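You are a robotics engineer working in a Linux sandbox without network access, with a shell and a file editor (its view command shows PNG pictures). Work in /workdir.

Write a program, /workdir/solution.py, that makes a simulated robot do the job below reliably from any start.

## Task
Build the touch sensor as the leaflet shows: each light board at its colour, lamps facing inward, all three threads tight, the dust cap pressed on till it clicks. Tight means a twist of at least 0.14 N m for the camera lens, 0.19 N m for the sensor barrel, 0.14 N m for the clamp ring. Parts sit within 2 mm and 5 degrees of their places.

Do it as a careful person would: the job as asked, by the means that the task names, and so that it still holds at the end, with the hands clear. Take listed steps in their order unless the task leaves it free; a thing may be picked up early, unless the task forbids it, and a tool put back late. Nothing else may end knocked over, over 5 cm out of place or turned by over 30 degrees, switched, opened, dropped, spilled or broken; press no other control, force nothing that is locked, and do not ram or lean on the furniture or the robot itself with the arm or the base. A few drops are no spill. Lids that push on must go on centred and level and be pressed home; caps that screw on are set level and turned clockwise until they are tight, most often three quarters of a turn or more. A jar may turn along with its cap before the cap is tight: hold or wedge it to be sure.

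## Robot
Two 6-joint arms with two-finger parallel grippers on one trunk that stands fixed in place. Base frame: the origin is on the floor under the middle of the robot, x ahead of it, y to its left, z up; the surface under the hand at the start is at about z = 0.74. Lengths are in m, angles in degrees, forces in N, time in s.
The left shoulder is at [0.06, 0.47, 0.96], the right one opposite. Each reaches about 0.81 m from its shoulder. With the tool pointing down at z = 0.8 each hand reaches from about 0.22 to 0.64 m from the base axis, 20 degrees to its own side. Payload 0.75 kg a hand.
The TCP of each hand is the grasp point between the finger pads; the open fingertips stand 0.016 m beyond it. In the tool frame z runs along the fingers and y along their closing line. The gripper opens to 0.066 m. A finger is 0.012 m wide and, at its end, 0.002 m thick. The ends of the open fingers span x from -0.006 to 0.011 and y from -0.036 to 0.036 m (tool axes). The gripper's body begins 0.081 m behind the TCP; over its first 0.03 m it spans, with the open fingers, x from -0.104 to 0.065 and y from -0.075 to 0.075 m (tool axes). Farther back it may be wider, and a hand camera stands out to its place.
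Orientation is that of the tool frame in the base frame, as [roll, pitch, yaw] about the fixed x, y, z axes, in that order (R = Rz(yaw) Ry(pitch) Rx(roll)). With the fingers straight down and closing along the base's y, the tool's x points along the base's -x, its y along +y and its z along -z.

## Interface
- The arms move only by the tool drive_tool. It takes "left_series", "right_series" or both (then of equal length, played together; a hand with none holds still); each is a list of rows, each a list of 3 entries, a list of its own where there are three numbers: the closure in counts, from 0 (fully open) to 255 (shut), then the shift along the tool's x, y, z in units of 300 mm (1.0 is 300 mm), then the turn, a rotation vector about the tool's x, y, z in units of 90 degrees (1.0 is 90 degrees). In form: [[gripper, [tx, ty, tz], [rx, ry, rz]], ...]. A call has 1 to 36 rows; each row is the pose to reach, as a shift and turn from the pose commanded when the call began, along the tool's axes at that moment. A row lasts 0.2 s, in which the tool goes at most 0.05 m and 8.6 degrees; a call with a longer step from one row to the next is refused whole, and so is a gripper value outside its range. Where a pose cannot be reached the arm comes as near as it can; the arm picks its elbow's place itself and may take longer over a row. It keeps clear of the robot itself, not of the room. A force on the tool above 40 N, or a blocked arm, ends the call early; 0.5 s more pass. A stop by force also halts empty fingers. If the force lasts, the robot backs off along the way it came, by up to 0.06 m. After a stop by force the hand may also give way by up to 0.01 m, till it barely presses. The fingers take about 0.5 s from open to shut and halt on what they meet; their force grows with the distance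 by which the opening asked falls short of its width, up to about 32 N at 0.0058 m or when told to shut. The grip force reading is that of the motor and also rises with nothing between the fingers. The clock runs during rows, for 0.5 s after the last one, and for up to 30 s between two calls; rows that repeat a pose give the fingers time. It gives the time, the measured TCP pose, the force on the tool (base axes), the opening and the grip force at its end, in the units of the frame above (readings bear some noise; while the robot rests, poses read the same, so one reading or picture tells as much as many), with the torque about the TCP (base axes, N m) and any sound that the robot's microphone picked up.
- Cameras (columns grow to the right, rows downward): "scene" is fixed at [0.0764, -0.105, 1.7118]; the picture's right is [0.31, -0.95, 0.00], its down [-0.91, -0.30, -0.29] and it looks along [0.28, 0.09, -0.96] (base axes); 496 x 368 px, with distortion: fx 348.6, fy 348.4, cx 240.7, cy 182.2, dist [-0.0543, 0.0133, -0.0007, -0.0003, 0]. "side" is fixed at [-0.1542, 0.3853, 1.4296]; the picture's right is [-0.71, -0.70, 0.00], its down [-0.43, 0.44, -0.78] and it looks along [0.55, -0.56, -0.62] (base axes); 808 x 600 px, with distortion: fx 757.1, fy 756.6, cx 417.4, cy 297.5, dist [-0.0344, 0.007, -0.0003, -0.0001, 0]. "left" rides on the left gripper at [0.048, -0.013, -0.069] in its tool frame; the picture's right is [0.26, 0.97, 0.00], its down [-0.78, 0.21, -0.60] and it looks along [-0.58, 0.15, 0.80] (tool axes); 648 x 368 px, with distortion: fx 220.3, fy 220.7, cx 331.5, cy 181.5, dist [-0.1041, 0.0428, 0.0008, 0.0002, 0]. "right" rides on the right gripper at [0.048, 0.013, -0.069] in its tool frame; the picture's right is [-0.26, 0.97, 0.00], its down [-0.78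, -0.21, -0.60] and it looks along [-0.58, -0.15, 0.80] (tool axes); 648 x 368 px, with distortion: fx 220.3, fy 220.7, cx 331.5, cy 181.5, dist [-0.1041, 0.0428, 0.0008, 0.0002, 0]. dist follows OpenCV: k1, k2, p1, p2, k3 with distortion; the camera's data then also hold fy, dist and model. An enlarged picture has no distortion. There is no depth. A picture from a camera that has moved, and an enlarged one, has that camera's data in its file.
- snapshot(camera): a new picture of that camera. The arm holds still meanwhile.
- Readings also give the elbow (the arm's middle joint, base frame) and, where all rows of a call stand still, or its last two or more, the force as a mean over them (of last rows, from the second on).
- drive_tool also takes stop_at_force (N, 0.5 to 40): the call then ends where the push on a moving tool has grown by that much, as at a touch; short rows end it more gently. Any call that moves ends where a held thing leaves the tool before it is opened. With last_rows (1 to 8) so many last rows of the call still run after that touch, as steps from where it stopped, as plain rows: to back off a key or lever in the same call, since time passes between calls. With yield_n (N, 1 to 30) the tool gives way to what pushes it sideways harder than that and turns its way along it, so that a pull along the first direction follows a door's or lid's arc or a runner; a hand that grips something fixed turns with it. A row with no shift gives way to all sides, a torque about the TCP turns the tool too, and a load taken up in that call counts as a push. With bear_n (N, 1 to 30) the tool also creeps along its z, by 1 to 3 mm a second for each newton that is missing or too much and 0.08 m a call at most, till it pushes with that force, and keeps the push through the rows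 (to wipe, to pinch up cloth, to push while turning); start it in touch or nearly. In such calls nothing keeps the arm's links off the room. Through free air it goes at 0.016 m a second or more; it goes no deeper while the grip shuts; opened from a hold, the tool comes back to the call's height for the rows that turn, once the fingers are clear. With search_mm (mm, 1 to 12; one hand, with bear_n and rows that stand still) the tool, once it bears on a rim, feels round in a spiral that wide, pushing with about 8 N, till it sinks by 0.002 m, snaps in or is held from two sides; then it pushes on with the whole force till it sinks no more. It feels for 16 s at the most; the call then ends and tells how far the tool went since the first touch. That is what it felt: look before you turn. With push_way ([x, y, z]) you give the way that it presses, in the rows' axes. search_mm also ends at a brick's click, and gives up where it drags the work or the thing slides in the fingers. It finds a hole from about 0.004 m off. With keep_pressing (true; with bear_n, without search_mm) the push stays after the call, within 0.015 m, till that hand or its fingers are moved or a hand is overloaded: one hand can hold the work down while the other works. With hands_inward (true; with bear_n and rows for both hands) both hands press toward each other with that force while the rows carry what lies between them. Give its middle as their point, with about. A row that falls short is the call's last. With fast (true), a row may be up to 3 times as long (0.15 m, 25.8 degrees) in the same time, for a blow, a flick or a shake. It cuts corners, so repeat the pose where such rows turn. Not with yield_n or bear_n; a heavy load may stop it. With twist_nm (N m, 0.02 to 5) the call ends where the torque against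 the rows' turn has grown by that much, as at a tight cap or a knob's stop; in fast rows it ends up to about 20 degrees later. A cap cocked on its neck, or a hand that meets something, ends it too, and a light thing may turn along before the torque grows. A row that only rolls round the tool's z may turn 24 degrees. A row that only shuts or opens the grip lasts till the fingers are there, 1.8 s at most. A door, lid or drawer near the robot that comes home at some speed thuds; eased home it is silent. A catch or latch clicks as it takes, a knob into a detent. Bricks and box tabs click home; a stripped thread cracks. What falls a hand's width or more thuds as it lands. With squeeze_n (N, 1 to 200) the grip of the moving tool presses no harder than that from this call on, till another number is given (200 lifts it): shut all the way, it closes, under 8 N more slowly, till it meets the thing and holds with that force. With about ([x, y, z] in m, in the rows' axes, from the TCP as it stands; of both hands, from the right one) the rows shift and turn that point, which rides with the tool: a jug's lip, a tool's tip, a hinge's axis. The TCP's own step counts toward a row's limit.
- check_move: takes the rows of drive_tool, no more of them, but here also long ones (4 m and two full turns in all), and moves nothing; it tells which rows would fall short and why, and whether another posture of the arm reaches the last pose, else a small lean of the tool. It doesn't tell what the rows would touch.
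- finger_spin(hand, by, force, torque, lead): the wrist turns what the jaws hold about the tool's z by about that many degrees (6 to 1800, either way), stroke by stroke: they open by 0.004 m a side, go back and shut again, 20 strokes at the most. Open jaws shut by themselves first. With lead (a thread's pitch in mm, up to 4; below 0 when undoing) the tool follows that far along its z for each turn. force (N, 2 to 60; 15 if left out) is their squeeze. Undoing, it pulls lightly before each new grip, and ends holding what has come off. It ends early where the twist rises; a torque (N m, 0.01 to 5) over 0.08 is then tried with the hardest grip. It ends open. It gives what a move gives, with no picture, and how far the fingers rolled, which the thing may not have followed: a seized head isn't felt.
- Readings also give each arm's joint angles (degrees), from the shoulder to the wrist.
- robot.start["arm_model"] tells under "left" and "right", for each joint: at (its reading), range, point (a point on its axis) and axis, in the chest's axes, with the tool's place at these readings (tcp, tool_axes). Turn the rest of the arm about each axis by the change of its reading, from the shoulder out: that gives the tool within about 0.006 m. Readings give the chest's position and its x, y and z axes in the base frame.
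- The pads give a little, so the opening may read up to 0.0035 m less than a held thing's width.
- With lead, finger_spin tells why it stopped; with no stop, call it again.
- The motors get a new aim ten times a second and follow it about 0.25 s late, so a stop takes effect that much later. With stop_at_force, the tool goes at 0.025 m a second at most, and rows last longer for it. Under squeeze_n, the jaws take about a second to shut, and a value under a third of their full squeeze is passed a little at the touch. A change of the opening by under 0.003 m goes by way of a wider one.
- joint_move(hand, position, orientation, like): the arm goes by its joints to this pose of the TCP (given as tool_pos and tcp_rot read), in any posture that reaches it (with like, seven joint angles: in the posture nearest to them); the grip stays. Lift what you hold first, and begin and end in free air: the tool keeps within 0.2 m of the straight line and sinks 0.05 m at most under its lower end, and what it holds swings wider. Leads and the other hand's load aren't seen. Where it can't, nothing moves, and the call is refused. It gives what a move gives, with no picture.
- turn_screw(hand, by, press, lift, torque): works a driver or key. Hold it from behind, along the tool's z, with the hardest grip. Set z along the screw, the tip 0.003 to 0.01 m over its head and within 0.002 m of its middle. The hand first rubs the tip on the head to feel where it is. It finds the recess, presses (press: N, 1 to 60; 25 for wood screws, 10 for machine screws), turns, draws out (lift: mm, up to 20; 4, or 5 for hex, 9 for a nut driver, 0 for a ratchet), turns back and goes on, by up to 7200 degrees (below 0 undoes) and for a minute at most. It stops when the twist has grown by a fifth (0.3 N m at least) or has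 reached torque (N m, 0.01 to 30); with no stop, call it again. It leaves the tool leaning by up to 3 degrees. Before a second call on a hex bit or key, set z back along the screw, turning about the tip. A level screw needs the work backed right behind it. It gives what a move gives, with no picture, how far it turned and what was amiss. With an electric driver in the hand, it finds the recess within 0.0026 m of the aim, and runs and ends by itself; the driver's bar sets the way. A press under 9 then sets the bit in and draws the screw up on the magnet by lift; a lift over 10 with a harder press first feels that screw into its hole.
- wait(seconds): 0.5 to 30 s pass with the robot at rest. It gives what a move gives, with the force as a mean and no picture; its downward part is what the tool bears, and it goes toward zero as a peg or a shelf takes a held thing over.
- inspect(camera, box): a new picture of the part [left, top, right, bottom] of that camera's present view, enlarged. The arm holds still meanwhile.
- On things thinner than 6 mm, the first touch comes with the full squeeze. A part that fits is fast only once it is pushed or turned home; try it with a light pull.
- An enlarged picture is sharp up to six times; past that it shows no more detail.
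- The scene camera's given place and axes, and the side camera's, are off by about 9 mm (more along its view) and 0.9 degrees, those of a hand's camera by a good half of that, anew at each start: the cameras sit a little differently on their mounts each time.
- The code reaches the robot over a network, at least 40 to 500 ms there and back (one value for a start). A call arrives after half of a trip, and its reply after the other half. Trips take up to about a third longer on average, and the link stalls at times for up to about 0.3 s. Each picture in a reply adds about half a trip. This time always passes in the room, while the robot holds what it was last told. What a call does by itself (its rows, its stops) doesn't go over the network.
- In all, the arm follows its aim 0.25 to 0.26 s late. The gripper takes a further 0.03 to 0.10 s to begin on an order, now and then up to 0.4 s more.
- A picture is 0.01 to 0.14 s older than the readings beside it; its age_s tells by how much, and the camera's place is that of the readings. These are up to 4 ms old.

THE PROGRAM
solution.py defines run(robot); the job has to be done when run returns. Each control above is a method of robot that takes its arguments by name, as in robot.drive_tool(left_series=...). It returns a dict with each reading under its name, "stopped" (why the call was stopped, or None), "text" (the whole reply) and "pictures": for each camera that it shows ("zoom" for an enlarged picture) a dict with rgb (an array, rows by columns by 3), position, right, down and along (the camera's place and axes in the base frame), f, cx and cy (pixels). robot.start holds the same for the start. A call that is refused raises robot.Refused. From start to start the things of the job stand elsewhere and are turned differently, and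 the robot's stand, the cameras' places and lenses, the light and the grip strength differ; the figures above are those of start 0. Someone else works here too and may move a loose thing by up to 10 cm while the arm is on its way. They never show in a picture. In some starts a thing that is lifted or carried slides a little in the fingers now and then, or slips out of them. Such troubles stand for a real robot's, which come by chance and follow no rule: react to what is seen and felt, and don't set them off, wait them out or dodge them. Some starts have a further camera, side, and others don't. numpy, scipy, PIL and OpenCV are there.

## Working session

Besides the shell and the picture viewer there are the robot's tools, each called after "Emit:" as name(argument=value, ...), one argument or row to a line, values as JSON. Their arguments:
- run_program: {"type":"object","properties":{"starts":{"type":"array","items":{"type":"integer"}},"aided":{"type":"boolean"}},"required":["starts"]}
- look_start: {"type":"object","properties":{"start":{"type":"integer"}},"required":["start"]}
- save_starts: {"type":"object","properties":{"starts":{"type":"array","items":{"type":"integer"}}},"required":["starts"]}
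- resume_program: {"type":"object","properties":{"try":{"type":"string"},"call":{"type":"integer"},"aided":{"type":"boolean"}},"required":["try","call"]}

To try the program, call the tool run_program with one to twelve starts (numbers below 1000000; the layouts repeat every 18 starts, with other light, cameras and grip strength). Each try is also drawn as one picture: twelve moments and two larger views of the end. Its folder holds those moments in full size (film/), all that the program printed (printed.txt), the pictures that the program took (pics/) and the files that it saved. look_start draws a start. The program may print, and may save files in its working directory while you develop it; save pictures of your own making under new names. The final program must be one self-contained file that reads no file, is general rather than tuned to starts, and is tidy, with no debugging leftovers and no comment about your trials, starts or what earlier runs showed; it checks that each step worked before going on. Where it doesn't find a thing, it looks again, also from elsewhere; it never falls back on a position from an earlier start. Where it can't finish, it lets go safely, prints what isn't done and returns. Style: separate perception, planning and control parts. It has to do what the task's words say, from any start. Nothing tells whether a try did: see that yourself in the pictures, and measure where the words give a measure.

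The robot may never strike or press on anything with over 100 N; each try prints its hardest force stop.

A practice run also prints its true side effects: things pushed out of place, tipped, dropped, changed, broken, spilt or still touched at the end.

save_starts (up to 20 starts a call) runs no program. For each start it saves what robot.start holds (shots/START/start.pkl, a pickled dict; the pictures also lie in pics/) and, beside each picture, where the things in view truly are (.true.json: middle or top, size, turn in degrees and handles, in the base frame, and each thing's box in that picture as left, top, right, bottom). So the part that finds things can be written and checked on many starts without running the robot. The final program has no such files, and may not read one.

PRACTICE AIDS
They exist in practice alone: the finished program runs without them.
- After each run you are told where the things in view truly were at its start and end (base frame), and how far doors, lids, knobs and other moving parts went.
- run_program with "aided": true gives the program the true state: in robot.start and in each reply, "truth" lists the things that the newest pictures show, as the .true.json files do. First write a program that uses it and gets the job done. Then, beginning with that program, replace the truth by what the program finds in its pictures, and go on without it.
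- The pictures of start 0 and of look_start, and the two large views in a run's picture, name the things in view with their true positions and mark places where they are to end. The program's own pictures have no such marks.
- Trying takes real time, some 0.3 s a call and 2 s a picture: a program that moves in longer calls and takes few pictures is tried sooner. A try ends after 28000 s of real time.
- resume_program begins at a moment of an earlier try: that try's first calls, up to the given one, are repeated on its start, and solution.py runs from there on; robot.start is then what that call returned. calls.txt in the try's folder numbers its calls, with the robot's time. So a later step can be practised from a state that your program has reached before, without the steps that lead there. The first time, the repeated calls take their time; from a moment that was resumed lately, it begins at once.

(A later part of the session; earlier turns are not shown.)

```bash
cd /workdir; cat src/e_parts.py src/f_bench.py
```

```text
# ======================================================================
# The parts, their places and the ways to hold them
# ======================================================================
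LEANS = np.arange(-45, 56, 5) * DEG
FULL_OPENING = 66 * MM
FINGER_GAP = 5 * MM


def shortfall(value, least, enough):
    """A cost that is nil where the value is enough and 1 at the least that will do."""
    return np.maximum((enough - value) / (enough - least), 0) ** 2


def finger_pose(azimuth, lean, low, ahead):
    """The hand's pose with its lowest corner at that height and its tips that far ahead (mm)."""
    return frame((level(azimuth) * ahead + UP * (low + 5 * abs(np.sin(lean)))) * MM, leaning(azimuth, lean))


def lean_cost(lean):
    return (lean / (45 * DEG)) ** 2 + 0.5 * (lean < 0)


@dataclass
class Hold:
    """Ways to hold a part across one width, and the gap by which each finger opens to let go.

    Each way is the hand's pose in the part's frame, how far the part is left to sink, and a cost.
    """
    width: float
    gap: float
    ways: list

    def opening(self, gap=None):
        return min(self.width + 2 * (gap or self.gap), FULL_OPENING)


def plain_hold(width, deep, shallow, drop=0.0):
    """Ways to hold a part low down or, where its neighbours are in the way, higher up."""
    ways = [(finger_pose(0, lean, low, 3.5 * np.clip(lean / (25 * DEG), -1, 1)), sink * MM, cost + lean_cost(lean))
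            for low, sink, cost in ((deep, drop, 0), (shallow, 0, 2)) for lean in LEANS]
    return Hold(width * MM, FINGER_GAP, ways)


def board_hold(azimuths, width, side, lows, gap):
    """Ways to hold a board by two sides of that breadth, high enough to pass the diffuser ring."""
    along, up = np.meshgrid(np.arange(0.25, side, 0.5) - side / 2, np.arange(15.25, 29, 0.5))
    ways = []
    for azimuth, lean, low, ahead in itertools.product(np.array(azimuths) * DEG, LEANS, lows, (-2, 0, 2, 3.5, 5)):
        pose = finger_pose(azimuth, lean, low, ahead)
        x, _, z = apply(inverse(pose), (along[..., None] * level(azimuth) + up[..., None] * UP) * MM).T / MM
        covered = 0.25 * np.sum((z < 0) & (np.abs(x) < 4.95 - 0.2 * z))
        cost = lean_cost(lean) + shortfall(covered, 2.2 * side ** 0.7 + 2, 5 * side ** 0.7 + 7) * 2
        ways += [(pose, drop * MM, cost + (drop / 4) ** 2) for drop in (0, 2, 3, 4) if cost < 6]
    return Hold(width * MM, gap * MM, ways)


@dataclass
class Thread:
    """A thread: the twist that makes it tight, and the squeezes to run it down, tighten it and try it."""
    torque: float
    running_squeeze: float
    final_squeeze: float
    proof_squeeze: float
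    turning: float = 3 * 360 * DEG


@dataclass(eq=False)
class Part:
    """A part: its shape, the room it takes (mm), its holds and its seat.

    Its foot enters at the height of the mouth and comes to rest, until it is screwed or pressed
    home, at the height of the rest. It looks the same from so many sides, or from all with none.
    It is let go with a lean toward its x, and counts as upright up to the most tilt. One that is
    not guided has nothing on its seat to centre it.
    """
    name: str
    shape: Shape
    bulk: list
    holds: list
    seat: np.ndarray
    rest: float
    mouth: float
    sides: int = 0
    thread: Thread = None
    colour: str = None
    lean: float = 0.0
    most_tilt: float = 4 * DEG
    guided: bool = True

    def blocks(self, pose):
        return [Block(pose, np.array(half) * MM, radius * MM, top * MM) for *half, radius, top in self.bulk]

    @property
    def height(self):
        return max(top for *_, top in self.bulk) * MM

    @property
    def radius(self):
        return max(np.hypot(x, y) + radius for x, y, radius, _ in self.bulk) * MM

    def seated_at(self, height):
        return shifted(self.seat, UP * (height - self.seat[2, 3]))

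    def turns(self, pose):
        """The poses in which the part looks the same as in this one."""
        count = self.sides or 36
        return np.array([pose @ yawed(2 * np.pi * i / count) for i in range(count)])

    def turned_like(self, pose, other):
        """Of the poses in which the part looks the same, the one that is nearest to the other."""
        spin = heading(pose[:3, :3].T @ other[:3, 0])
        return pose @ yawed(spin - wrapped(spin, 2 * np.pi / self.sides) if self.sides else spin)


def round_part(name, shape, bulk, hold, heights, **more):
    seat, rest, mouth = np.array(heights) * MM
    return Part(name, shape, [(0, 0, *step) for step in bulk], [hold], frame(UP * seat), rest, mouth, **more)


BOARD_HOLDS = [board_hold((0, 180), 16, 3, (20, 22, 23.5, 25), 3), board_hold((90, -90), 3.1, 16, (25.2,), 2)]
BOARDS = {colour: Part(colour + " light board", BOARD, [(1.6, 8, 0, 29)], BOARD_HOLDS,
                       yawed(yaw) @ frame(np.array([SLOT_RADIUS, 0, 18.3]) * MM), 18.3 * MM, BOSS_TOP * MM,
                       sides=1, colour=colour, lean=1.6 * DEG, most_tilt=2 * DEG)
          for colour, yaw in SLOT_YAWS.items()}
CAMERA_MODULE = Part("camera module", MODULE, [(8.9, 8.9, 0, 17.7), (0, 0, 4.7, 22.1)], [plain_hold(17.8, 11, 13)],
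                     frame(UP * 18 * MM), 18 * MM, BOSS_TOP * MM, sides=4)
DIFFUSER_RING = round_part("diffuser ring", DIFFUSER, [(13, 12)], plain_hold(26, 4, 8), (35.9, 35.9, 48.2))
SENSOR_BARREL = round_part("sensor barrel", BARREL, [(28.5, 36), (26, 42)], plain_hold(57, 18, 26),
                           (16.2, 19, BOSS_TOP), thread=Thread(0.19, 8, 10, 24))
DUST_CAP = round_part("dust cap", CAP, [(22, 17.4)], plain_hold(44, 7, 11), (70.4, 71.6, 80))
PARTS = [
    CAMERA_MODULE,
    round_part("camera lens", LENS, [(8.2, 12)], plain_hold(16.2, 3.2, 6), (36.2, 38.2, 40.1),
               thread=Thread(0.14, 14, 200, 200)),
    DIFFUSER_RING,
    *BOARDS.values(),
    SENSOR_BARREL,
    round_part("clear window", WINDOW, [(23, 12)], plain_hold(46, 6, 8.5, 2.5), (51.7, 51.7, 58.2)),
    round_part("gel dome", DOME, [(22.4, 3.1), (17.9, 14), (13, 18.6)], plain_hold(35.8, 4.8, 7), (63.8, 63.8, 67),
               guided=False),
    round_part("clamp ring", CLAMP, [(29.6, 18)], plain_hold(59, 6, 11), (52.4, 55, 58.2),
               thread=Thread(0.14, 8, 10, 24)),
    DUST_CAP,
]
BASE_BULK = [(0, 0, 48, 51.5, 0, 8), (0, 0, 0, 0, 28.1, 16), (0, 0, 0, 0, 25, BOSS_TOP),
             *((x, y, 0, 0, 4, 11) for x in (-40, 40) for y in (-44, 44))]
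BASE_BLOCKS = [Block(frame(np.array([x, y, 0]) * MM), np.array(half) * MM, radius * MM, top * MM)
               for x, y, *half, radius, top in BASE_BULK]


@dataclass
class Load:
    """A part in a hand: its pose in the hand's frame, the plan for it and where it came from."""
    part: Part
    held: np.ndarray
    transfer: "Transfer"
    origin: np.ndarray
# ======================================================================
# Perception: what stands where (from here on, poses are in the frame of the sensor's base)
# ======================================================================
SURE_SCORE = 1.6


def on_base(pose):
    return norm(pose[:2, 3]) < 30 * MM


def mishaps(part, pose):
    """Poses in which a round part may lie instead: cocked on a rim, or tipped with the module that bears it."""
    axes = [level(azimuth) for azimuth in np.arange(0, 360, 30) * DEG]
    poses = [nudged(pose, np.r_[UP * part.radius, axis] * 8 * DEG) for axis in axes[::2] if not part.sides]
    if part is DIFFUSER_RING:
        foot = CAMERA_MODULE.seat
        poses += [nudged(foot, np.r_[UP * 9 * MM, axis] * 12 * DEG) @ inverse(foot) @ pose for axis in axes]
    return poses


def shows_board(view, pose, blockers, colour):
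    """Tells whether the picture has a board's colour where a board in that pose would show."""
    points = apply(pose, BOARD_SKIN)
    pixels = view.pixels(points)
    pixels = pixels[view.holds(pixels) & ~hidden(points, placed(BOARD.solids, pose) + blockers)]
    return len(pixels) > 4 and tinge(tints_of(np.maximum(sample(view.rgb, pixels[None])[0], 0) + 4), colour) > 0.2


class Bench:
    """The places of the base, the rack, the parts and everything else on the table."""

    def __init__(self):
        self.to_robot = None
        self.rack = None
        self.clutter = None
        self.places = {}
        self.misses = []

    def forget_loose_things(self):
        self.rack = self.clutter = None
        self.places = {part: pose for part, pose in self.places.items() if on_base(pose)}

    def missed(self, part):
        """Note that a part is not where it was thought to be."""
        self.misses.append((part, self.places.pop(part)[:3, 3]))

    def take_in(self, overview):
        """Fill in, from an overview, what has no place yet."""
        if self.to_robot is None:
            score, pose = overview.candidates(BASE, 2)[0]
            if score < SURE_SCORE:
                return
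            self.to_robot = overview.base_facing(pose)
        self.find_boards(overview)
        self.find_others(overview)
        if self.clutter is None:
            known = [block.within(self.to_robot) for block in self.blocks()]
            self.clutter = Relief(overview.clutter(known), self.to_robot)

    def find_boards(self, overview):
        score, pose = overview.candidates(RACK, 2)[0]
        if score > SURE_SCORE:
            rack = overview.rack_facing(pose)
            self.rack = inverse(self.to_robot) @ rack
            for colour, place in overview.boards(rack).items():
                self.places.setdefault(BOARDS[colour], inverse(self.to_robot) @ place)

    def find_others(self, overview):
        offers = []
        for part in PARTS:
            if part not in self.places and part.shape in FACES:
                for score, pose in overview.candidates(part.shape, part.sides):
                    pose = inverse(self.to_robot) @ pose
                    misses = sum(other is part and norm(at - pose[:3, 3]) < 10 * MM for other, at in self.misses)
                    offers.append((score - 0.1 * misses, part, pose))
        for score, part, pose in sorted(offers, key=lambda offer: -offer[0]):
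            room = min(block.distance(pose[:3, 3]) for block in self.blocks())
            if score > SURE_SCORE and part not in self.places and room > part.radius / 2:
                self.places[part] = pose
                print("  found", part.name, "%.2f" % score, f1(pose[:3, 3] / MM))  #D

    def blocks(self, without=None):
        blocks = list(BASE_BLOCKS)
        if self.rack is not None:
            blocks.append(Block(self.rack, np.array([20, 68]) * MM, 0, 17 * MM))
        return blocks + [block for part, pose in self.places.items() if part is not without
                         for block in part.blocks(pose)]

    def obstacles(self, without=None):
        return self.blocks(without) + ([self.clutter] if self.clutter else [])

    def solids(self, near, without):
        """The solids around a point that may hide a shape from a hand's camera."""
        things = [(BASE, BASE, np.eye(4)), (RACK, RACK, self.rack)]
        things += [(part, part.shape, pose) for part, pose in self.places.items()]
        return [solid for thing, shape, pose in things
                if thing is not without and pose is not None and norm((pose[:3, 3] - near)[:2]) < 0.14
                for solid in placed(shape.solids, pose)]


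class Eye:
    """Measures things with the camera of one hand."""

    def __init__(self, hand, bench):
        self.hand = hand
        self.bench = bench

    @property
    def model(self):
        return self.hand.model

    def blockers(self, without, load=None):
        in_hand = finger_shape(self.hand.width).solids + (placed(load.part.shape.solids, load.held) if load else [])
        camera = self.model.camera(self.hand.angles)
        return (placed(in_hand, inverse(self.model.mount()))
                + placed(self.bench.solids(camera[:3, 3], without), inverse(camera)))

    def study_base(self, load=None):
        """Find the base and let the arm's model learn from it; tells whether it was found."""
        base = Estimate(np.eye(4), spread(0.6 * MM, 0.3 * DEG))
        rough = self.model.expected(self.hand.angles, base)
        view, angles = self.hand.look(rough.position, 0.06 + 2 * rough.doubt)
        guess, blockers = self.model.expected(angles, base), self.blockers(BASE, load)
        fit = search(view, BASE, guess.pose, guess.covariance, blockers)[0]
        fit = refine(view, BASE, fit.pose, spread(10 * MM, 3 * DEG), blockers, (3, 2))
        found = fit.support > 0.6 and fit.count > 60
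        trace(self, "base", fit, guess.pose, BASE, blockers)  #D
        if found:
            self.model.learn(angles, fit)
        return found

    def study_fingers(self):
        """Find the empty fingers and let the arm's model learn how its camera is mounted."""
        guess = self.model.expected(None, Estimate(np.eye(4), spread(0.5 * MM, 0.3 * DEG)))
        view, _ = self.hand.look(guess.position, 0.05)
        shape = finger_shape(self.hand.width)
        fit = search(view, shape, guess.pose, guess.covariance)[0]
        fit = refine(view, shape, fit.pose, spread(3 * MM, 1 * DEG), (), (3, 2))
        trace(self, "fingers", fit, guess.pose, shape, ())  #D
        if fit.support > 0.5:
            self.model.learn(None, fit)
        return fit.support > 0.5

    def fit_part(self, part, estimate, turns, in_hand, others=(), colour=None):
        """A part's pose in the base's or the hand's frame, near the estimate or the others; None if it isn't seen."""
        rough = self.model.expected(None if in_hand else self.hand.angles, estimate)
        ball = np.hypot(part.radius, part.height / 2) + 2.5 * rough.doubt
        view, angles = self.hand.look(apply(rough.pose, UP * part.height / 2), ball)
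        guess, *others = (self.model.expected(None if in_hand else angles, each) for each in (estimate, *others))
        camera = self.model.mount() if in_hand else self.model.camera(angles)
        blockers, turns = self.blockers(part), [camera[:3, :3].T @ turn for turn in turns]
        near = search(view, part.shape, guess.pose, guess.covariance / 9, blockers, tries=2)[0]
        fits = search(view, part.shape, guess.pose, guess.covariance, blockers, turns)
        fits += [search(view, part.shape, other.pose, other.covariance, blockers, tries=2)[0] for other in others]
        best = max(fits, key=lambda fit: fit.merit)
        fit = near if near.merit > best.merit - 0.02 else best
        trace(self, part.name + " held" * in_hand, fit, guess.pose, part.shape, self.blockers(part))  #D
        seen = fit.support > 0.45 and fit.count > 20 and (not colour or shows_board(view, fit.pose, blockers, colour))
        return camera @ fit.pose if seen else None

    def standing(self, part, pose, doubt):
        """The pose of a part that stands on the table or in the rack, about that near to the pose."""
        tilts, spin = ((2, 5), 2) if part.sides == 1 else ((0.4, 0.4), 5)
        covariance = spread(np.array([doubt, doubt, 0.8 * MM]), np.array([*tilts, spin]) * DEG, pose[:3, :3])
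        turns = [UP * angle * DEG for angle in ((-8, 0, 8) if part.sides > 1 else (0,))]
        found = self.fit_part(part, Estimate(pose, covariance), turns, False)
        if found is None or part.sides == 1:
            return found
        return yawed(heading((found if part.sides else pose)[:3, 0]), found[:3, 3])

    def seated(self, part, pose):
        """The pose of a part that was left in this pose on the base."""
        estimate = Estimate(pose, spread(np.array([1, 1, 2]) * MM, np.array([2, 4, 2]) * DEG, pose[:3, :3]))
        others = [Estimate(other, spread(0.8 * MM, 3 * DEG)) for other in mishaps(part, pose)]
        turns = [pose[:3, 1] * angle * DEG for angle in (-4, 0, 4)]
        return self.fit_part(part, estimate, turns, False, others, part.colour)

    def in_fingers(self, load):
        """The pose of a held part in the hand's frame; it may have slid or swung between the pads."""
        estimate = Estimate(load.held, spread(np.array([2, 0.4, 2]) * MM, np.array([1.5, 6, 1.5]) * DEG))
        return self.fit_part(load.part, estimate, [np.array([0, angle * DEG, 0]) for angle in (-8, 0, 8)], True)
```

```bash
cd /workdir; cat src/h_planning.py src/k_control.py
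```

```text
# ======================================================================
# Planning
# ======================================================================
NO_WAY = 40
TRAVEL_ROOM = 14 * MM
OVER_LOOSE_PARTS = max(part.height for part in PARTS) + 5 * MM
STUDY_VIEWS = [(0, 10, 120, 0), (-55, 8, 80, 10), (-45, 30, 70, 15), (0, 35, 70, 20),
               (50, 28, 70, 15), (60, 5, 80, 0), (0, -10, 90, -5), (10, 18, 60, 20)]


def hand_balls(width, camera_side):
    """Rows (centre, radius, wanted clearance) of balls that cover the hand."""
    balls = []
    for side, back in itertools.product((1, -1), (0, 2, 4, 6.5, 9, 12, 16, 22, 30, 42, 58)):
        corners = np.array(finger_corners(width, side, back))
        points = [*corners, corners[:2].mean(axis=0), corners[2:].mean(axis=0)]
        balls += [(*point, 0, 2.5 + back / 10) for point in points]
    balls += [(x, y, -112, 16, 12) for x in (-12, 5) for y in (-60, -30, 0, 30, 60)]
    balls += [(x, side * (width / MM / 2 + 14), -82, 16, 10) for x in (-16, 10) for side in (1, -1)]
    balls += [(52, 13 * camera_side, -99, 14, 12), (-88, -14, -128, 24, 12), (-88, 14, -128, 24, 12),
              (-50, 0, -135, 22, 12), (0, 0, -145, 42, 15), (0, 0, -200, 42, 15)]
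    return np.array(balls) * MM


class Reach:
    """Judges and chooses poses of one hand among obstacles."""

    def __init__(self, model, obstacles):
        self.model = model
        self.obstacles = obstacles

    def strain(self, angles, most=1.0):
        """The cost of coming near a joint's end, a straight elbow or a straight wrist."""
        chain = self.model.chain
        room = np.minimum(angles - chain.limits[:, 0], chain.limits[:, 1] - angles) / DEG
        elbow = (angles[:, 2] - chain.rest[2] + chain.rest_bends[2]) / DEG
        costs = shortfall(np.c_[room, elbow, angles[:, 4] / DEG],
                          np.array([3, 1, 3, 25, 3, 5, 32, 14]), np.array([10, 5, 10, 90, 15, 15, 56, 40]))
        return costs @ [1, 1, 1, 1, 1, 1, 4, 2] + NO_WAY * (costs.max(axis=1) > most)

    def reaches(self, pose):
        """Tells whether the hand can get to a pose, with more strain than a plan would allow."""
        return self.strain(self.model.postures(pose[None]), 1.5)[0] < NO_WAY

    def clearance(self, poses, balls):
        """How far each ball of the hand is from the nearest obstacle, for each pose."""
        points = np.einsum("nij,mj->nmi", poses[:, :3, :3], balls[:, :3]) + poses[:, None, :3, 3]
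        low, high = points.min(axis=(0, 1)), points.max(axis=(0, 1))
        clear = points[..., 2]
        for obstacle in self.obstacles:
            if obstacle.distance((low + high) / 2) < norm(high - low) / 2 + 0.06:
                clear = np.minimum(clear, obstacle.distance(points))
        return clear - balls[:, 3]

    def balls(self, *widths):
        return np.unique(np.vstack([hand_balls(width, np.sign(self.model.mount()[1, 3])) for width in widths]), axis=0)

    def cost(self, poses, *widths):
        """The cost of each pose, with the fingers at these openings."""
        flat, balls = np.reshape(poses, (-1, 4, 4)), self.balls(*widths)
        cost = self.strain(self.model.postures(flat))
        possible = cost < NO_WAY
        if possible.any():
            cost[possible] += 3 * shortfall(self.clearance(flat[possible], balls) / balls[:, 4], 0.15, 1).max(axis=1)
        return cost.reshape(np.shape(poses)[:-2])

    def raised(self, pose, height):
        """The pose at that height or above, drawn in toward the shoulder till the elbow is well bent."""
        pose = shifted(pose, UP * max(height - pose[2, 3], 0))
        wrist = apply(pose @ inverse(FINGERTIPS), -UP * WRIST_LENGTH) - self.model.shoulder
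        spare = norm(wrist[:2]) - np.sqrt(max((0.93 * sum(self.model.chain.links)) ** 2 - wrist[2] ** 2, 0.01))
        return shifted(pose, -max(spare, 0) * level(heading(wrist)))

    def route(self, start, goal, width, load=None):
        """Joint angles that lead up from a pose, across as low as is safe, and down to the goal."""
        balls = self.balls(width)
        if load:
            corners = np.vstack([block.corners(0) for block in load.part.blocks(load.held)])
            balls = np.r_[balls, np.c_[corners, np.zeros((len(corners), 2))]]
        for height in np.arange(0.04, 0.3, 0.012):
            ends = self.model.postures(np.array([self.raised(start, height), self.raised(goal, height), goal]))
            poses = np.array([self.model.hand(angles) for angles in np.linspace(ends[0], ends[1], 25)])
            lowest = min(apply(pose, balls[:, :3])[:, 2].min() for pose in poses)
            if lowest > OVER_LOOSE_PARTS and self.clearance(poses, balls).min() > TRAVEL_ROOM:
                break
        return [ends[0], ends[1], self.model.solve(goal, ends[2])]

    def viewpoint(self, target, swing, lean, height, steeper):
        """A free pose from which the hand's camera sees a point; angles in degrees, height in mm."""
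        azimuth = heading(target - self.model.shoulder) + swing * DEG
        pose = frame(axes=leaning(azimuth, lean * DEG))
        camera = pose @ self.model.mount()
        dip = np.arctan2(-camera[2, 2], norm(camera[:2, 2])) + steeper * DEG
        position = target - level(azimuth) * (height * MM + camera[2, 3] - target[2]) / np.tan(dip) - camera[:3, 3]
        for rise in np.arange(0, 0.1, 0.01):
            view = self.raised(shifted(pose, np.r_[position[:2], 0]), height * MM + rise)
            if self.clearance(view[None], self.balls(FULL_OPENING)).min() > TRAVEL_ROOM + 2 * self.model.doubt:
                break
        return view


@dataclass
class Transfer:
    """How one hand is to take a part and put it down: its grip, and its poses at both ends."""
    side: str
    hold: Hold
    grip: np.ndarray
    drop: float
    pick: np.ndarray
    place: np.ndarray
    cost: float


def best_transfer(reaches, part, start, failed=()):
    """The cheapest way to take a part to its seat with one hand, shunning the picks that failed."""
    goal = part.seated_at(part.rest)
    options = []
    for (side, reach), hold in itertools.product(reaches.items(), part.holds):
        grips, drops, costs = map(np.array, zip(*hold.ways))
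        picks, places = (part.turns(pose) @ grips[:, None] for pose in (start, goal))
        places[..., 2, 3] += drops[:, None]
        at_pick = reach.cost(picks, hold.width, hold.opening(FINGER_GAP))
        at_place = reach.cost(places, hold.width, hold.opening())
        if part.thread:
            at_place = np.max([np.roll(at_place, step, axis=1) for step in range(4)], axis=0)
        for cost, poses in ((at_pick, picks), (at_place, places)):
            cost += 0.1 * np.abs(reach.model.postures(poses.reshape(-1, 4, 4))[:, 3]).reshape(cost.shape)
        for pose in failed:
            at_pick += np.exp(-4 * (3 - np.einsum("gtij,ij->gt", picks[..., :3, :3], pose[:3, :3])))
        totals = costs + at_pick.min(axis=1) + at_place.min(axis=1)
        best = totals.argmin()
        options.append(Transfer(side, hold, grips[best], drops[best], picks[best, at_pick[best].argmin()],
                                places[best, at_place[best].argmin()], totals[best]))
    return min(options, key=lambda option: option.cost)


@dataclass
class Turning:
    """How one hand is to turn a part on the base's axis: its grip, and the angle it can sweep from there."""
    side: str
    grip: np.ndarray
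    sweep: float
    cost: float


def best_turning(reaches, part, in_use):
    """The grip, if any, that allows long clockwise strokes with little lean; the side in use is preferred."""
    hold, angles = part.holds[0], np.arange(0, -720, -5) * DEG
    options = []
    for (side, reach), (grip, _, cost) in itertools.product(reaches.items(), hold.ways):
        grips = np.array([yawed(angle) @ grip for angle in angles])
        runs, count = ndimage.label(reach.cost(part.seat @ grips, hold.width, hold.opening()) < 2.5)
        if count:
            run = np.flatnonzero(runs == np.bincount(runs)[1:].argmax() + 1)
            sweep = angles[run[0]] - angles[run[-1]]
            total = cost + 200 * DEG / (sweep + DEG) + 0.3 * (side != in_use)
            options.append(Turning(side, grips[run[0]], sweep, total))
    return min(options, key=lambda option: option.cost, default=None)


def best_press(reaches, point):
    """The side and the pose in which shut fingers can best press down on a point."""
    leans = LEANS[LEANS >= 0]
    poses = np.array([[shifted(finger_pose(azimuth, lean, 0, 4 * min(lean / (10 * DEG), 1)), point)
                       for azimuth in np.arange(0, 360, 10) * DEG] for lean in leans])
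    options = []
    for side, reach in reaches.items():
        twisted = np.abs(reach.model.postures(poses.reshape(-1, 4, 4))[:, [3, 5]]).sum(axis=1)
        costs = (reach.cost(poses, 0) + lean_cost(leans)[:, None]).ravel() + 0.3 * twisted
        options.append((costs.min(), side, poses.reshape(-1, 4, 4)[costs.argmin()]))
    return min(options, key=lambda option: option[0])[1:]


def best_nudge(reaches, part, tipped):
    """The side, and the poses from and to which one open finger can best push a tipped part back upright."""
    top = apply(tipped, UP * part.height)
    strokes, costs = [], []
    for slant, side, lean in itertools.product(np.arange(-60, 61, 10) * DEG, (1, -1), LEANS):
        way = heading(top) + slant
        beside = finger_pose(way + side * 90 * DEG, lean, (part.rest + part.height / 2) / MM, 0)
        goal = shifted(beside, level(way) * (part.radius - FULL_OPENING / 2))
        strokes.append([shifted(goal, level(way) * (norm(top[:2]) + FINGER_GAP)), goal])
        costs.append(lean_cost(lean) + (slant / (30 * DEG)) ** 2)
    totals = {side: costs + reach.cost(strokes, FULL_OPENING).max(axis=1) for side, reach in reaches.items()}
    side = min(totals, key=lambda side: totals[side].min())
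    return side, *strokes[totals[side].argmin()]
# ======================================================================
# Control: motions of one hand
# ======================================================================
SHIFT_UNIT, TURN_UNIT = 0.3, 90 * DEG
ROW_SHIFT, ROW_TURN, MOST_ROWS = 0.048, 8.3 * DEG, 36
JOINT_PACE = np.array([4, 4, 7, 8, 7, 9]) * DEG
JOINT_STIFFNESS = np.array([3, 2.4, 3, 0.75, 1.6, 0.16]) / DEG
JOINT_OVERRUN = np.array([0, 0.13, 0.12, 0, 0, 0]) * DEG


def eased(count):
    """Shares of a way that begin and end slowly."""
    share = np.arange(1, count + 1) / count
    return share ** 2 * (3 - 2 * share)


class Play:
    """The band in which each soft joint may rest, as its angle less its order.

    A joint that moves forward sits at the low edge and one that moves back at the high edge.
    """

    def __init__(self, chain):
        self.chain = chain
        self.learnt = np.zeros((2, 6))

    def edges(self, angles):
        tool = self.chain.pose(angles)
        reach = norm((tool[:3, 3] - WRIST_LENGTH * tool[:3, 2] - self.chain.shoulder)[:2])
        usual = np.array([[-0.18, -0.38 + 1.2 * reach, -0.15, -0.12, -0.1, -0.2],
                          [0.2, 0.28 + 5.1 * reach, 0.8, 0.12, 0.3, 0.2]]) * DEG
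        return usual + self.learnt

    def learn(self, angles, lag, moved, rate):
        """Shift the edges toward what the joints showed after they had moved by so much."""
        low, high = self.edges(angles)
        width = high - low
        clear = np.abs(moved) > 0.08 * DEG + 0.04 * width
        to_low = np.where((clear & (moved > 0)) | (lag < low), lag - low, 0)
        to_high = np.where((clear & (moved < 0)) | (lag > high), lag - high, 0)
        self.learnt += rate * np.array([to_low + 0.7 * to_high, to_high + 0.7 * to_low])
        narrowing = self.learnt[0] - self.learnt[1]
        usual = width + narrowing
        excess = narrowing - np.clip(narrowing, -0.3 * usual, 0.3 * usual)
        self.learnt += np.array([-excess, excess]) / 2


class Hand:
    """Moves one arm's hand to poses in the frame of the sensor's base."""

    def __init__(self, robot, side):
        self.robot = robot
        self.side = side
        self.chain = Chain(robot.start, side)
        self.play = Play(self.chain)
        self.usual_play = None
        self.model = None
        self.closure = 0
        self.snaps = 0
        self.aim = read_pose(robot.start, side)
        self.take(robot.start)

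    def take(self, reading):
        self.reading = reading
        self.angles = self.chain.measured(reading)
        self.width = reading[self.side + "_grip_width"]
        self.just_read = True
        self.snaps += bool(re.search("heard:.*(snap|click)", reading.get("text", "")))

    @property
    def pose(self):
        return self.model.hand(self.angles)

    @property
    def orders(self):
        return self.chain.solve(self.aim, self.angles)

    @property
    def lag(self):
        return self.angles - self.orders

    @property
    def twist(self):
        """The clockwise twist that the hand puts on the base's axis, with the joints' friction in it."""
        tool = self.pose @ inverse(FINGERTIPS)
        turn = tool[:3, :3] @ read_pose(self.reading, self.side)[:3, :3].T
        force, torque = (turn @ self.reading[self.side + key] for key in ("_wrist_force", "_ft_torque"))
        return float((torque + np.cross(tool[:3, 3], force))[2])

    def swing(self, tool):
        """Go by the joints to a pose of the tool in the robot's frame."""
        turn = Rotation.from_matrix(tool[:3, :3]).as_euler("xyz", degrees=True)
        self.take(self.robot.joint_move(hand=self.side, position=tool[:3, 3].tolist(), orientation=turn.tolist()))
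        self.aim = tool
        if self.usual_play is not None:
            self.play.learnt, self.usual_play = self.usual_play, None

    def send(self, aims, **options):
        """Order these poses of the tool, one a row; gives the reason if the arm was stopped.

        After a stop the orders count from where the tool is, so the play centres there until a swing.
        """
        rows = []
        for a, b in zip([self.aim] + aims, aims):
            step = difference(b, a)
            count = int(max(norm(step[:3]) / ROW_SHIFT, norm(step[3:]) / ROW_TURN)) + 1
            rows += [nudged(a, step * (i + 1) / count) for i in range(count)]
        for first in range(0, len(rows), MOST_ROWS):
            steps = [inverse(self.aim) @ aim for aim in rows[first:first + MOST_ROWS]]
            series = [[self.closure, (step[:3, 3] / SHIFT_UNIT).tolist(),
                       (rotation_vector(step[:3, :3]) / TURN_UNIT).tolist()] for step in steps]
            reading = self.robot.drive_tool(**{self.side + "_series": series}, **options)
            self.take(reading)
            self.aim = rows[first:first + MOST_ROWS][-1]
            if reading["stopped"]:
                self.aim = read_pose(reading, self.side)
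                if self.usual_play is None:
                    self.usual_play = self.play.learnt.copy()
                self.play.learnt -= self.play.edges(self.angles).mean(axis=0)
                print("   STOPPED", reading["stopped"])  #D
                return reading["stopped"]
        return None

    def follow(self, path, **options):
        """Go through these joint angles, ordering each joint ahead by its play."""
        before, lag, aims = self.angles, self.lag, []
        for angles in path:
            low, high = self.play.edges(angles)
            step = angles - before
            overrun = JOINT_OVERRUN * np.minimum(np.abs(angles - self.angles) / (0.5 * DEG), 1)
            edge = np.where(step > 0, low + overrun, high - overrun)
            wanted = lag + (edge - lag) * np.minimum(np.abs(step) / (0.06 * DEG), 1)
            if not aims:
                aims.append(self.chain.pose(before - wanted))
            aims.append(self.chain.pose(angles - wanted))
            before, lag = angles, wanted
        moved = path[-1] - (path[-3] if len(path) > 2 else self.angles)
        stopped = self.send(aims, **options)
        if not stopped and np.abs(self.angles - path[-1]).max() < 1.2 * DEG:
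            self.play.learn(self.angles, self.lag, moved, 0.12)
        return stopped

    def line(self, poses, pace):
        """Joint angles along straight lines through the poses, at most the pace a row, easing in and out."""
        corners = [self.pose] + list(poses)
        steps = [difference(b, a) for a, b in zip(corners, poses)]
        ends = np.cumsum([0] + [max(norm(step[:3]), norm(step[3:]) * WRIST_LENGTH, 1e-6) for step in steps])
        path, angles = [], self.angles
        for way in ends[-1] * eased(int(1.5 * ends[-1] / pace) + 2):
            i = min(np.searchsorted(ends, way) - 1, len(steps) - 1)
            angles = self.model.solve(nudged(corners[i], steps[i] * (way - ends[i]) / (ends[i + 1] - ends[i])), angles)
            path.append(angles)
        return path

    def glide(self, poses, pace=15 * MM, **options):
        return self.follow(self.line(poses, pace), **options)

    def sweep(self, postures):
        """Go by the joints through these postures."""
        corners = np.array([self.angles, *postures])
        ends = np.cumsum([0, *(np.abs(np.diff(corners, axis=0)) / JOINT_PACE).max(axis=1) + 1e-6])
        ways = ends[-1] * eased(int(1.5 * ends[-1]) + 2)
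        return self.follow(list(np.transpose([np.interp(ways, ends, joint) for joint in corners.T])))

    def slide(self, shifts, pace, **options):
        """Shift the orders through these points, keeping the ordered axes as they are."""
        corners = np.vstack([np.zeros(3), shifts]) @ self.model.stand(self.model.errors)[:3, :3]
        ends = np.cumsum([0, *np.linalg.norm(np.diff(corners, axis=0), axis=1) + 1e-9])
        ways = np.linspace(0, ends[-1], int(ends[-1] / pace) + 2)[1:]
        points = np.transpose([np.interp(ways, ends, axis) for axis in corners.T])
        return self.send([shifted(self.aim, point) for point in points], **options)

    def line_up(self, goal):
        """Correct the hand sideways till it is plumb with the goal."""
        for _ in range(4):
            miss = difference(goal, self.pose)[:3]
            if norm(miss[:2]) < 0.7 * MM:
                return
            self.glide([shifted(goal, -UP * min(miss[2] + 0.4 * MM, 1.5 * MM))], pace=1.2 * MM)

    def lower(self, goal):
        """Creep down to the goal's height unless something holds the hand up; gives the height left."""
        shoulder_slack = (self.lag - self.play.edges(self.angles)[0])[1]
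        if shoulder_slack > 0.5 * DEG and self.pose[2, 3] > goal[2, 3] + 0.8 * MM:
            self.send([self.chain.pose(self.orders + np.eye(6)[1] * (shoulder_slack - 0.2 * DEG))] * 2)
        miss = difference(goal, self.pose)[:3]
        budget = 4 * MM - miss[2]
        while miss[2] < -0.8 * MM and budget > 0:
            step = min(-miss[2] - 0.2 * MM, budget + 1 * MM)
            self.slide([np.r_[0.6 * miss[:2], -step]], 1.5 * MM)
            budget -= max(step, 1.5 * MM)
            miss = difference(goal, self.pose)[:3]
        return -miss[2]

    def push(self, angles, force, rows):
        """Bear straight down with a force, by winding up the joints that rest at these angles."""
        windup = self.chain.motion(angles)[1][2] * -force / JOINT_STIFFNESS
        low, high = self.play.edges(angles)
        orders = angles + windup - np.clip((low + high) / 2 - 3 * windup, low, high)
        return self.send([self.chain.pose(step) for step in np.linspace(self.orders, orders, rows + 1)[1:]])

    def wind(self, angle):
        """Turn the orders clockwise about the base's axis, whether or not the hand can follow."""
        step = self.model.solve(yawed(-angle) @ self.pose, self.angles) - self.angles
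        return self.send([self.chain.pose(self.orders + step * share) for share in (0.5, 1)])

    def relax(self):
        """Order each joint to the middle of its play, where it neither pushes nor creeps."""
        return self.send([self.chain.pose(self.angles - self.play.edges(self.angles).mean(axis=0))] * 2)

    def grip(self, width, **options):
        self.closure = int(round(255 * (1 - np.clip(width / FULL_OPENING, 0, 1))))
        return self.send([self.aim], **options)

    def look(self, centre=None, radius=None):
        """An enlarged picture of a ball, given in the camera's frame; gives it and the joint angles."""
        view = enlarged(self.robot, self.side, centre, radius)
        self.angles = self.model.angles_at(view, self.angles, self.just_read)
        self.just_read = False
        return view, self.angles
```

```bash
cd /workdir; cat src/a_geometry.py src/b_shapes.py src/b_shapes2.py; cat /tmp/s.py
```

```text
# ======================================================================
# Geometry
# ======================================================================
MM = 0.001
DEG = np.pi / 180
UP = np.array([0.0, 0.0, 1.0])


def rotation(vector):
    """Rotation matrix of a rotation vector."""
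    return cv2.Rodrigues(np.asarray(vector, float))[0]


def rotation_vector(matrix):
    return Rotation.from_matrix(matrix).as_rotvec()


def frame(position=(0, 0, 0), axes=None):
    """A 4 x 4 pose."""
    pose = np.eye(4)
    pose[:3, 3] = position
    if axes is not None:
        pose[:3, :3] = axes
    return pose


def yawed(angle, position=(0, 0, 0)):
    return frame(position, rotation(UP * angle))


def pitched(pose, angle):
    """The pose turned about its own y."""
    return pose @ frame(axes=rotation(np.array([0, angle, 0])))


def inverse(pose):
    axes = pose[:3, :3].T
    return frame(-axes @ pose[:3, 3], axes)


def apply(pose, points):
    return np.asarray(points) @ pose[:3, :3].T + pose[:3, 3]


def shifted(pose, shift):
    """The pose moved along the outer frame's axes."""
    return frame(pose[:3, 3] + shift, pose[:3, :3])


def nudged(pose, step):
    """The pose after a shift and a turn about its origin, both in the outer frame's axes."""
    return frame(pose[:3, 3] + step[:3], rotation(step[3:]) @ pose[:3, :3])


def difference(pose, origin):
    """The step that nudges origin into pose."""
    return np.r_[pose[:3, 3] - origin[:3, 3], rotation_vector(pose[:3, :3] @ origin[:3, :3].T)]


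def norm(vector):
    return float(np.linalg.norm(vector))


def unit(vector):
    return np.asarray(vector, float) / max(norm(vector), 1e-12)


def wrapped(angle, period=2 * np.pi):
    return (angle + period / 2) % period - period / 2


def heading(vector):
    return float(np.arctan2(vector[1], vector[0]))


def level(angle):
    return np.array([np.cos(angle), np.sin(angle), 0.0])


def tilt_of(pose):
    return float(np.arccos(np.clip(pose[2, 2], -1, 1)))


def leaning(azimuth, lean):
    """Tool axes with a level closing line and the fingers leaning out toward the azimuth."""
    out = level(azimuth)
    z = out * np.sin(lean) - UP * np.cos(lean)
    x = -out * np.cos(lean) - UP * np.sin(lean)
    return np.c_[x, np.cross(z, x), z]


def spread(shift, turn, axes=np.eye(3)):
    """Covariance of a pose from its standard deviations along and about the given axes."""
    both = np.kron(np.eye(2), axes)
    return both @ np.diag(np.r_[np.ones(3) * shift, np.ones(3) * turn] ** 2) @ both.T


@dataclass
class Estimate:
    """A pose and the covariance of the step that would nudge it to the truth."""
    pose: np.ndarray
    covariance: np.ndarray

    def within(self, outer):
        """The same estimate after a change of frame."""
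        both = np.kron(np.eye(2), outer[:3, :3])
        return Estimate(outer @ self.pose, both @ self.covariance @ both.T)

    @property
    def position(self):
        return self.pose[:3, 3]

    @property
    def doubt(self):
        """The largest standard deviation of the position."""
        return float(np.sqrt(np.linalg.eigvalsh(self.covariance[:3, :3])[-1]))


@dataclass
class Block:
    """An upright box with rounded corners that reaches from the table to its top."""
    pose: np.ndarray
    half: tuple
    radius: float
    top: float

    def distance(self, points):
        flat = np.abs((points[..., :2] - self.pose[:2, 3]) @ self.pose[:2, :2]) - self.half
        beside = np.linalg.norm(np.maximum(flat, 0), axis=-1) + np.minimum(flat.max(axis=-1), 0) - self.radius
        above = points[..., 2] - self.pose[2, 3] - self.top
        return np.hypot(np.maximum(beside, 0), np.maximum(above, 0)) + np.minimum(np.maximum(beside, above), 0)

    def corners(self, margin):
        """Points around its foot and its top, that far outside it."""
        rim = np.array([level(angle) for angle in (np.arange(16) + 0.5) * np.pi / 8])
        foot = rim * (self.radius + margin) + np.sign(rim) * np.r_[self.half, 0]
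        return apply(self.pose, np.r_[foot, foot + UP * self.top])

    def within(self, outer):
        return Block(outer @ self.pose, self.half, self.radius, self.top)
# ======================================================================
# Perception: shapes (all sizes in mm; a shape's origin is the middle of its foot)
# ======================================================================
def line(a, b, count):
    """Edge samples (point, direction) along a segment."""
    a, b = np.array(a, float), np.array(b, float)
    along = (np.arange(count)[:, None] + 1) / (count + 1)
    return np.c_[(a + (b - a) * along) * MM, np.tile(unit(b - a), (count, 1))]


def circle(radius, z, count, centre=(0, 0)):
    a = np.arange(count) * 2 * np.pi / count
    points = np.c_[centre[0] + radius * np.cos(a), centre[1] + radius * np.sin(a), z + 0 * a]
    return np.c_[points * MM, -np.sin(a), np.cos(a), 0 * a]


def outline(corners, counts):
    ends = zip(corners, corners[1:] + corners[:1])
    return np.vstack([line(a, b, counts[i % len(counts)]) for i, (a, b) in enumerate(ends)])


def rectangle(x, deep, wide, z, counts, yaw=0.0):
    """A level rectangle with its middle x out from the axis, toward the yaw."""
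    corners = [(x + i * deep / 2, j * wide / 2, z) for i, j in ((-1, -1), (1, -1), (1, 1), (-1, 1))]
    edges, turn = outline(corners, counts), rotation(UP * yaw).T
    return np.c_[edges[:, :3] @ turn, edges[:, 3:] @ turn]


def wall(radius, low, high, count):
    """Profile samples (radius, z, outward normal) of a cylinder, for its outline."""
    return np.array([(radius * MM, z * MM, 1, 0) for z in np.linspace(low, high, count)])


def rounding(radius, low, inward, rise, count):
    """Profile samples of a quarter ellipse that leads in from a wall's top."""
    a = np.linspace(5, 85, count) * DEG
    normals = np.c_[np.cos(a) / inward, np.sin(a) / rise]
    normals /= np.linalg.norm(normals, axis=1, keepdims=True)
    return np.c_[(radius - inward * (1 - np.cos(a))) * MM, (low + rise * np.sin(a)) * MM, normals]


def uprights(deep, wide, low, high, count):
    corners = itertools.product((-deep / 2, deep / 2), (-wide / 2, wide / 2))
    return np.vstack([line((x, y, low), (x, y, high), count) for x, y in corners])


def prism(radius, low, high, centre=(0, 0), sides=24):
    """A convex solid as rows (normal, distance) of its faces."""
    a = np.arange(sides) * 2 * np.pi / sides
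    normals = np.r_[np.c_[np.cos(a), np.sin(a), 0 * a], [UP, -UP]]
    reach = radius * np.cos(np.pi / sides) + normals[:sides, :2] @ np.array(centre)
    return np.c_[normals, np.r_[reach, high, -low] * MM]


def block(low, high):
    return np.c_[np.r_[np.eye(3), -np.eye(3)], np.r_[high, -np.array(low)] * MM]


def hull(points):
    faces = ConvexHull(points).equations * [1, 1, 1, -1]
    return np.unique(faces.round(7), axis=0)


def tube(inner, outer, low, high, sides=12):
    """Convex solids that together fill a ring."""
    a = np.arange(sides + 1) * 2 * np.pi / sides
    radii = inner / np.cos(np.pi / sides), outer
    return [hull([(level(b) * r + UP * z) * MM for r in radii for b in a[i:i + 2] for z in (low, high)])
            for i in range(sides)]


def placed(solids, pose):
    """The solids, given in the pose's frame, in the outer frame."""
    moved = []
    for faces in solids:
        normals = faces[:, :3] @ pose[:3, :3].T
        moved.append(np.c_[normals, faces[:, 3] + normals @ pose[:3, 3]])
    return moved


def hidden(points, solids, margin=-0.2 * MM):
    """Which points (camera frame) lie behind or in one of the solids, grown by the margin."""
    covered = np.zeros(len(points), bool)
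    for faces in solids:
        rate = points @ faces[:, :3].T
        room = faces[:, 3] + margin
        with np.errstate(divide="ignore", invalid="ignore"):
            crossing = room / rate
        enters = np.where(rate < 0, crossing, 0).max(axis=1)
        leaves = np.where(rate > 0, crossing, 1).min(axis=1)
        covered |= np.maximum(enters, 0) < np.minimum(leaves, 1)
    return covered


class Shape:
    """What a rigid thing shows: edges, solids and the outlines of round walls."""

    def __init__(self, edges, solids, profile=()):
        self.edges = np.vstack(edges)
        self.solids = solids
        self.profile = np.vstack(profile) if len(profile) else np.zeros((0, 4))

    def seen_edges(self, pose, blockers=()):
        """Edge samples that the camera can see, in the shape's frame; pose is in the camera's."""
        eye = inverse(pose)[:3, 3]
        r, z, out, up = self.profile.T
        cosine = (out * r + up * (z - eye[2])) / np.maximum(out * norm(eye[:2]), 1e-9)
        samples = [self.edges]
        for side in (-1, 1):
            a = heading(eye) + side * np.arccos(np.clip(cosine, -1, 1))
            points = np.c_[r * np.cos(a), r * np.sin(a), z]
            normals = np.c_[out * np.cos(a), out * np.sin(a), up]
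            along = np.cross(normals, points - eye)
            along /= np.linalg.norm(along, axis=1, keepdims=True) + 1e-12
            samples.append(np.c_[points, along][np.abs(cosine) < 1])
        samples = np.vstack(samples)
        points = apply(pose, samples[:, :3])
        covered = hidden(points, placed(self.solids, pose)) | hidden(points, blockers, 0.4 * MM)
        return samples[~covered & (points[:, 2] > 0.015)]


SLOT_RADIUS = 17.5
SLOT_YAWS = {"blue": -120 * DEG, "red": 0.0, "green": 120 * DEG}
BOSS_TOP = 25.7


def base_shape():
    edges = [rectangle(0, 95.5, 102.8, 7.5, (16, 16)), rectangle(-41, 9, 62, 8, (3, 12)),
             circle(28.1, 15.9, 30), circle(24.35, BOSS_TOP, 48), rectangle(0, 19.2, 19.2, BOSS_TOP, (7, 7))]
    solids = [prism(24.35, 0, BOSS_TOP), prism(28.1, 0, 15.9)]
    for yaw in SLOT_YAWS.values():
        edges += [rectangle(34.55, 9.15, 16.2, 8, (6, 9), yaw),
                  rectangle(SLOT_RADIUS, 3.9, 17.1, BOSS_TOP, (2, 7), yaw),
                  rectangle(21.3, 3.75, 12.2, BOSS_TOP + 0.15, (2, 5), yaw)]
    for screw in itertools.product((-40, 40), (-44, 44)):
        edges.append(circle(3.87, 10.9, 10, screw))
        solids.append(prism(3.87, 0, 10.9, screw, 8))
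    return Shape(edges, solids)


def rack_shape():
    edges = [rectangle(0, 39.7, 135.2, z, (8, 24)) for z in (0, 15.65)]
    edges += [circle(2.7, 16.7, 8, (11.9, y)) for y in (-24, 24)]
    return Shape(edges, [block((-19.8, -67.5, 0), (19.8, 67.5, 15.6))])


def module_shape():
    edges = [rectangle(0, 17.8, 17.8, 17.84, (8, 8)), uprights(17.7, 17.7, 6.5, 17, 6),
             circle(3.7, 22.1, 12), rectangle(0, 3.72, 3.72, 22.3, (3, 3))]
    edges += [rectangle(0, 17.88, 17.88, z, (6, 6)) for z in (1.46, 4.02, 5.71)]
    return Shape(edges, [block((-8.75, -8.75, 0), (8.75, 8.75, 17.7)), prism(4.5, 0, 20.8), prism(3.6, 0, 21.9)])


def board_shape():
    edges = [rectangle(0, 3.06, 15.93, z, (3, 10)) for z in (0, 29)] + [uprights(3.06, 15.93, 0, 29, 14)]
    solids = [block((-1.45, -7.9, 0), (1.45, 7.9, 28.9))]
    for y in (-4.95, 0, 4.95):
        a, b = y - 1.68, y + 1.68
        edges += [outline([(-2.69, a, 21.07), (-2.69, b, 21.07), (-2.69, b, 24.95), (-2.69, a, 24.95)], (2,)),
                  line((-1.53, a, 24.95), (-1.53, b, 24.95), 2)]
        solids.append(block((-2.6, a + 0.1, 21.17), (0, b - 0.1, 24.85)))
    return Shape(edges, solids)


BASE, RACK, MODULE, BOARD = base_shape(), rack_shape(), module_shape(), board_shape()
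BOARD_SKIN = np.array([(x, y, z) for y in (-6, -3, 0, 3, 6)
                       for x, z in [(0, 29), *itertools.product((-1.53, 1.53), (9, 12, 15, 18, 27))]]) * MM
LENS = Shape([circle(7.46, 11.77, 36), circle(5.03, 12.03, 24), circle(8.0, 0, 24)],
             [prism(7.7, 0.3, 9), prism(7.3, 0.3, 11.6)], [wall(8.26, 2, 8, 7)])
DIFFUSER = Shape([circle(12.68, 12.04, 40), circle(8.72, 11.22, 30), circle(9.53, 12.04, 20),
                  circle(12.99, 0.48, 30), circle(8.73, 0.8, 20)],
                 tube(9.6, 12.6, 0.2, 11.8) + tube(8.8, 10, 1, 11), [wall(12.99, 1.5, 10.5, 6)])
BARREL = Shape([circle(25.61, 42, 48), circle(24.16, 42, 36), circle(23.36, 41.16, 40), circle(20.51, 35.53, 36),
                circle(28.11, 36.05, 36), circle(28.42, 0.5, 40)],
               tube(25, 28.2, 0.5, 35.5) + tube(23.6, 25.5, 30, 41) + tube(20.6, 25, 33, 35.4),
               [wall(28.42, 3, 30, 12)])
WINDOW = Shape([circle(22.96, 11.18, 48), circle(22.15, 11.98, 32), circle(22.96, 0.75, 32), circle(22.2, 0, 32)],
               [], [wall(22.96, 2, 10, 4)])
DOME = Shape([circle(22.51, 2.97, 48), circle(22.6, 0.3, 36), circle(18.03, 2.97, 24)],
             [prism(22.2, 0.3, 2.9), prism(17.7, 0, 9.7), prism(14.9, 0, 15)],
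             [wall(18.03, 4, 9.7, 3), rounding(18.03, 9.67, 11.81, 8.47, 22)])
CLAMP = Shape([circle(28.92, 17.97, 56), circle(18.57, 16.69, 36), circle(19.79, 17.97, 30), circle(29.1, 0.1, 40)],
              tube(26.5, 28.7, 0.3, 17.8) + tube(18.8, 27, 8, 16.6), [wall(29.58, 2, 14, 7)])
CAP = Shape([circle(21.63, 17.17, 56), circle(21.7, 0.3, 40)], [prism(21.3, 0.3, 17.1)], [wall(21.76, 2, 14, 7)])


def finger_corners(width, side, back):
    """The corners of a finger's cross-section, that far behind its tip, in the hand's frame."""
    inner = width / MM / 2 - 0.07 + 0.101 * back
    outer = inner + 1.79 + 0.344 * back
    wide, narrow = 4.95 + 0.365 * back, 4.95 + 0.192 * back
    return [(x, side * y, -back) for x, y in ((-wide, inner), (wide, inner), (narrow, outer), (-narrow, outer))]


def finger_shape(width):
    edges, solids = [], []
    for side in (1, -1):
        tip, root = finger_corners(width, side, 0), finger_corners(width, side, 40)
        edges += [line(tip[0], tip[1], 6), line(tip[1], tip[2], 2),
                  line(tip[0], root[0], 25), line(tip[2], root[2], 25)]
        solids.append(hull(np.array(tip + finger_corners(width, side, 55)) * MM))
    return Shape(edges, solids)
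import sys; sys.path.insert(0,'/workdir/dev')
from load import *
load(globals())
B=BOARDS['blue']; blk=DIFFUSER_RING.blocks(DIFFUSER_RING.seat)[0]
for az,lean,ah in((-90,-25,3.5),(-90,-20,3.5),(90,25,-2),(-90,-30,5)):
  pose=shifted(B.seat@finger_pose(az*DEG,lean*DEG,25.2,ah),UP*4*MM)
  out=[]
  for w in (3.1,5,7,10,14,20):
    pts=[]
    for side in (1,-1):
      for back in np.arange(0,15,.5):
        c=np.array(finger_corners(w*MM,side,back))
        for a,b in zip(c,np.roll(c,1,0)): pts+=list(np.linspace(a,b,12))
    P=apply(pose,np.array(pts)*MM); d=blk.distance(P); out.append('%g: %.1f'%(w,d.min()/MM))
  print(az,lean,out,P[d.argmin()]/MM)
```

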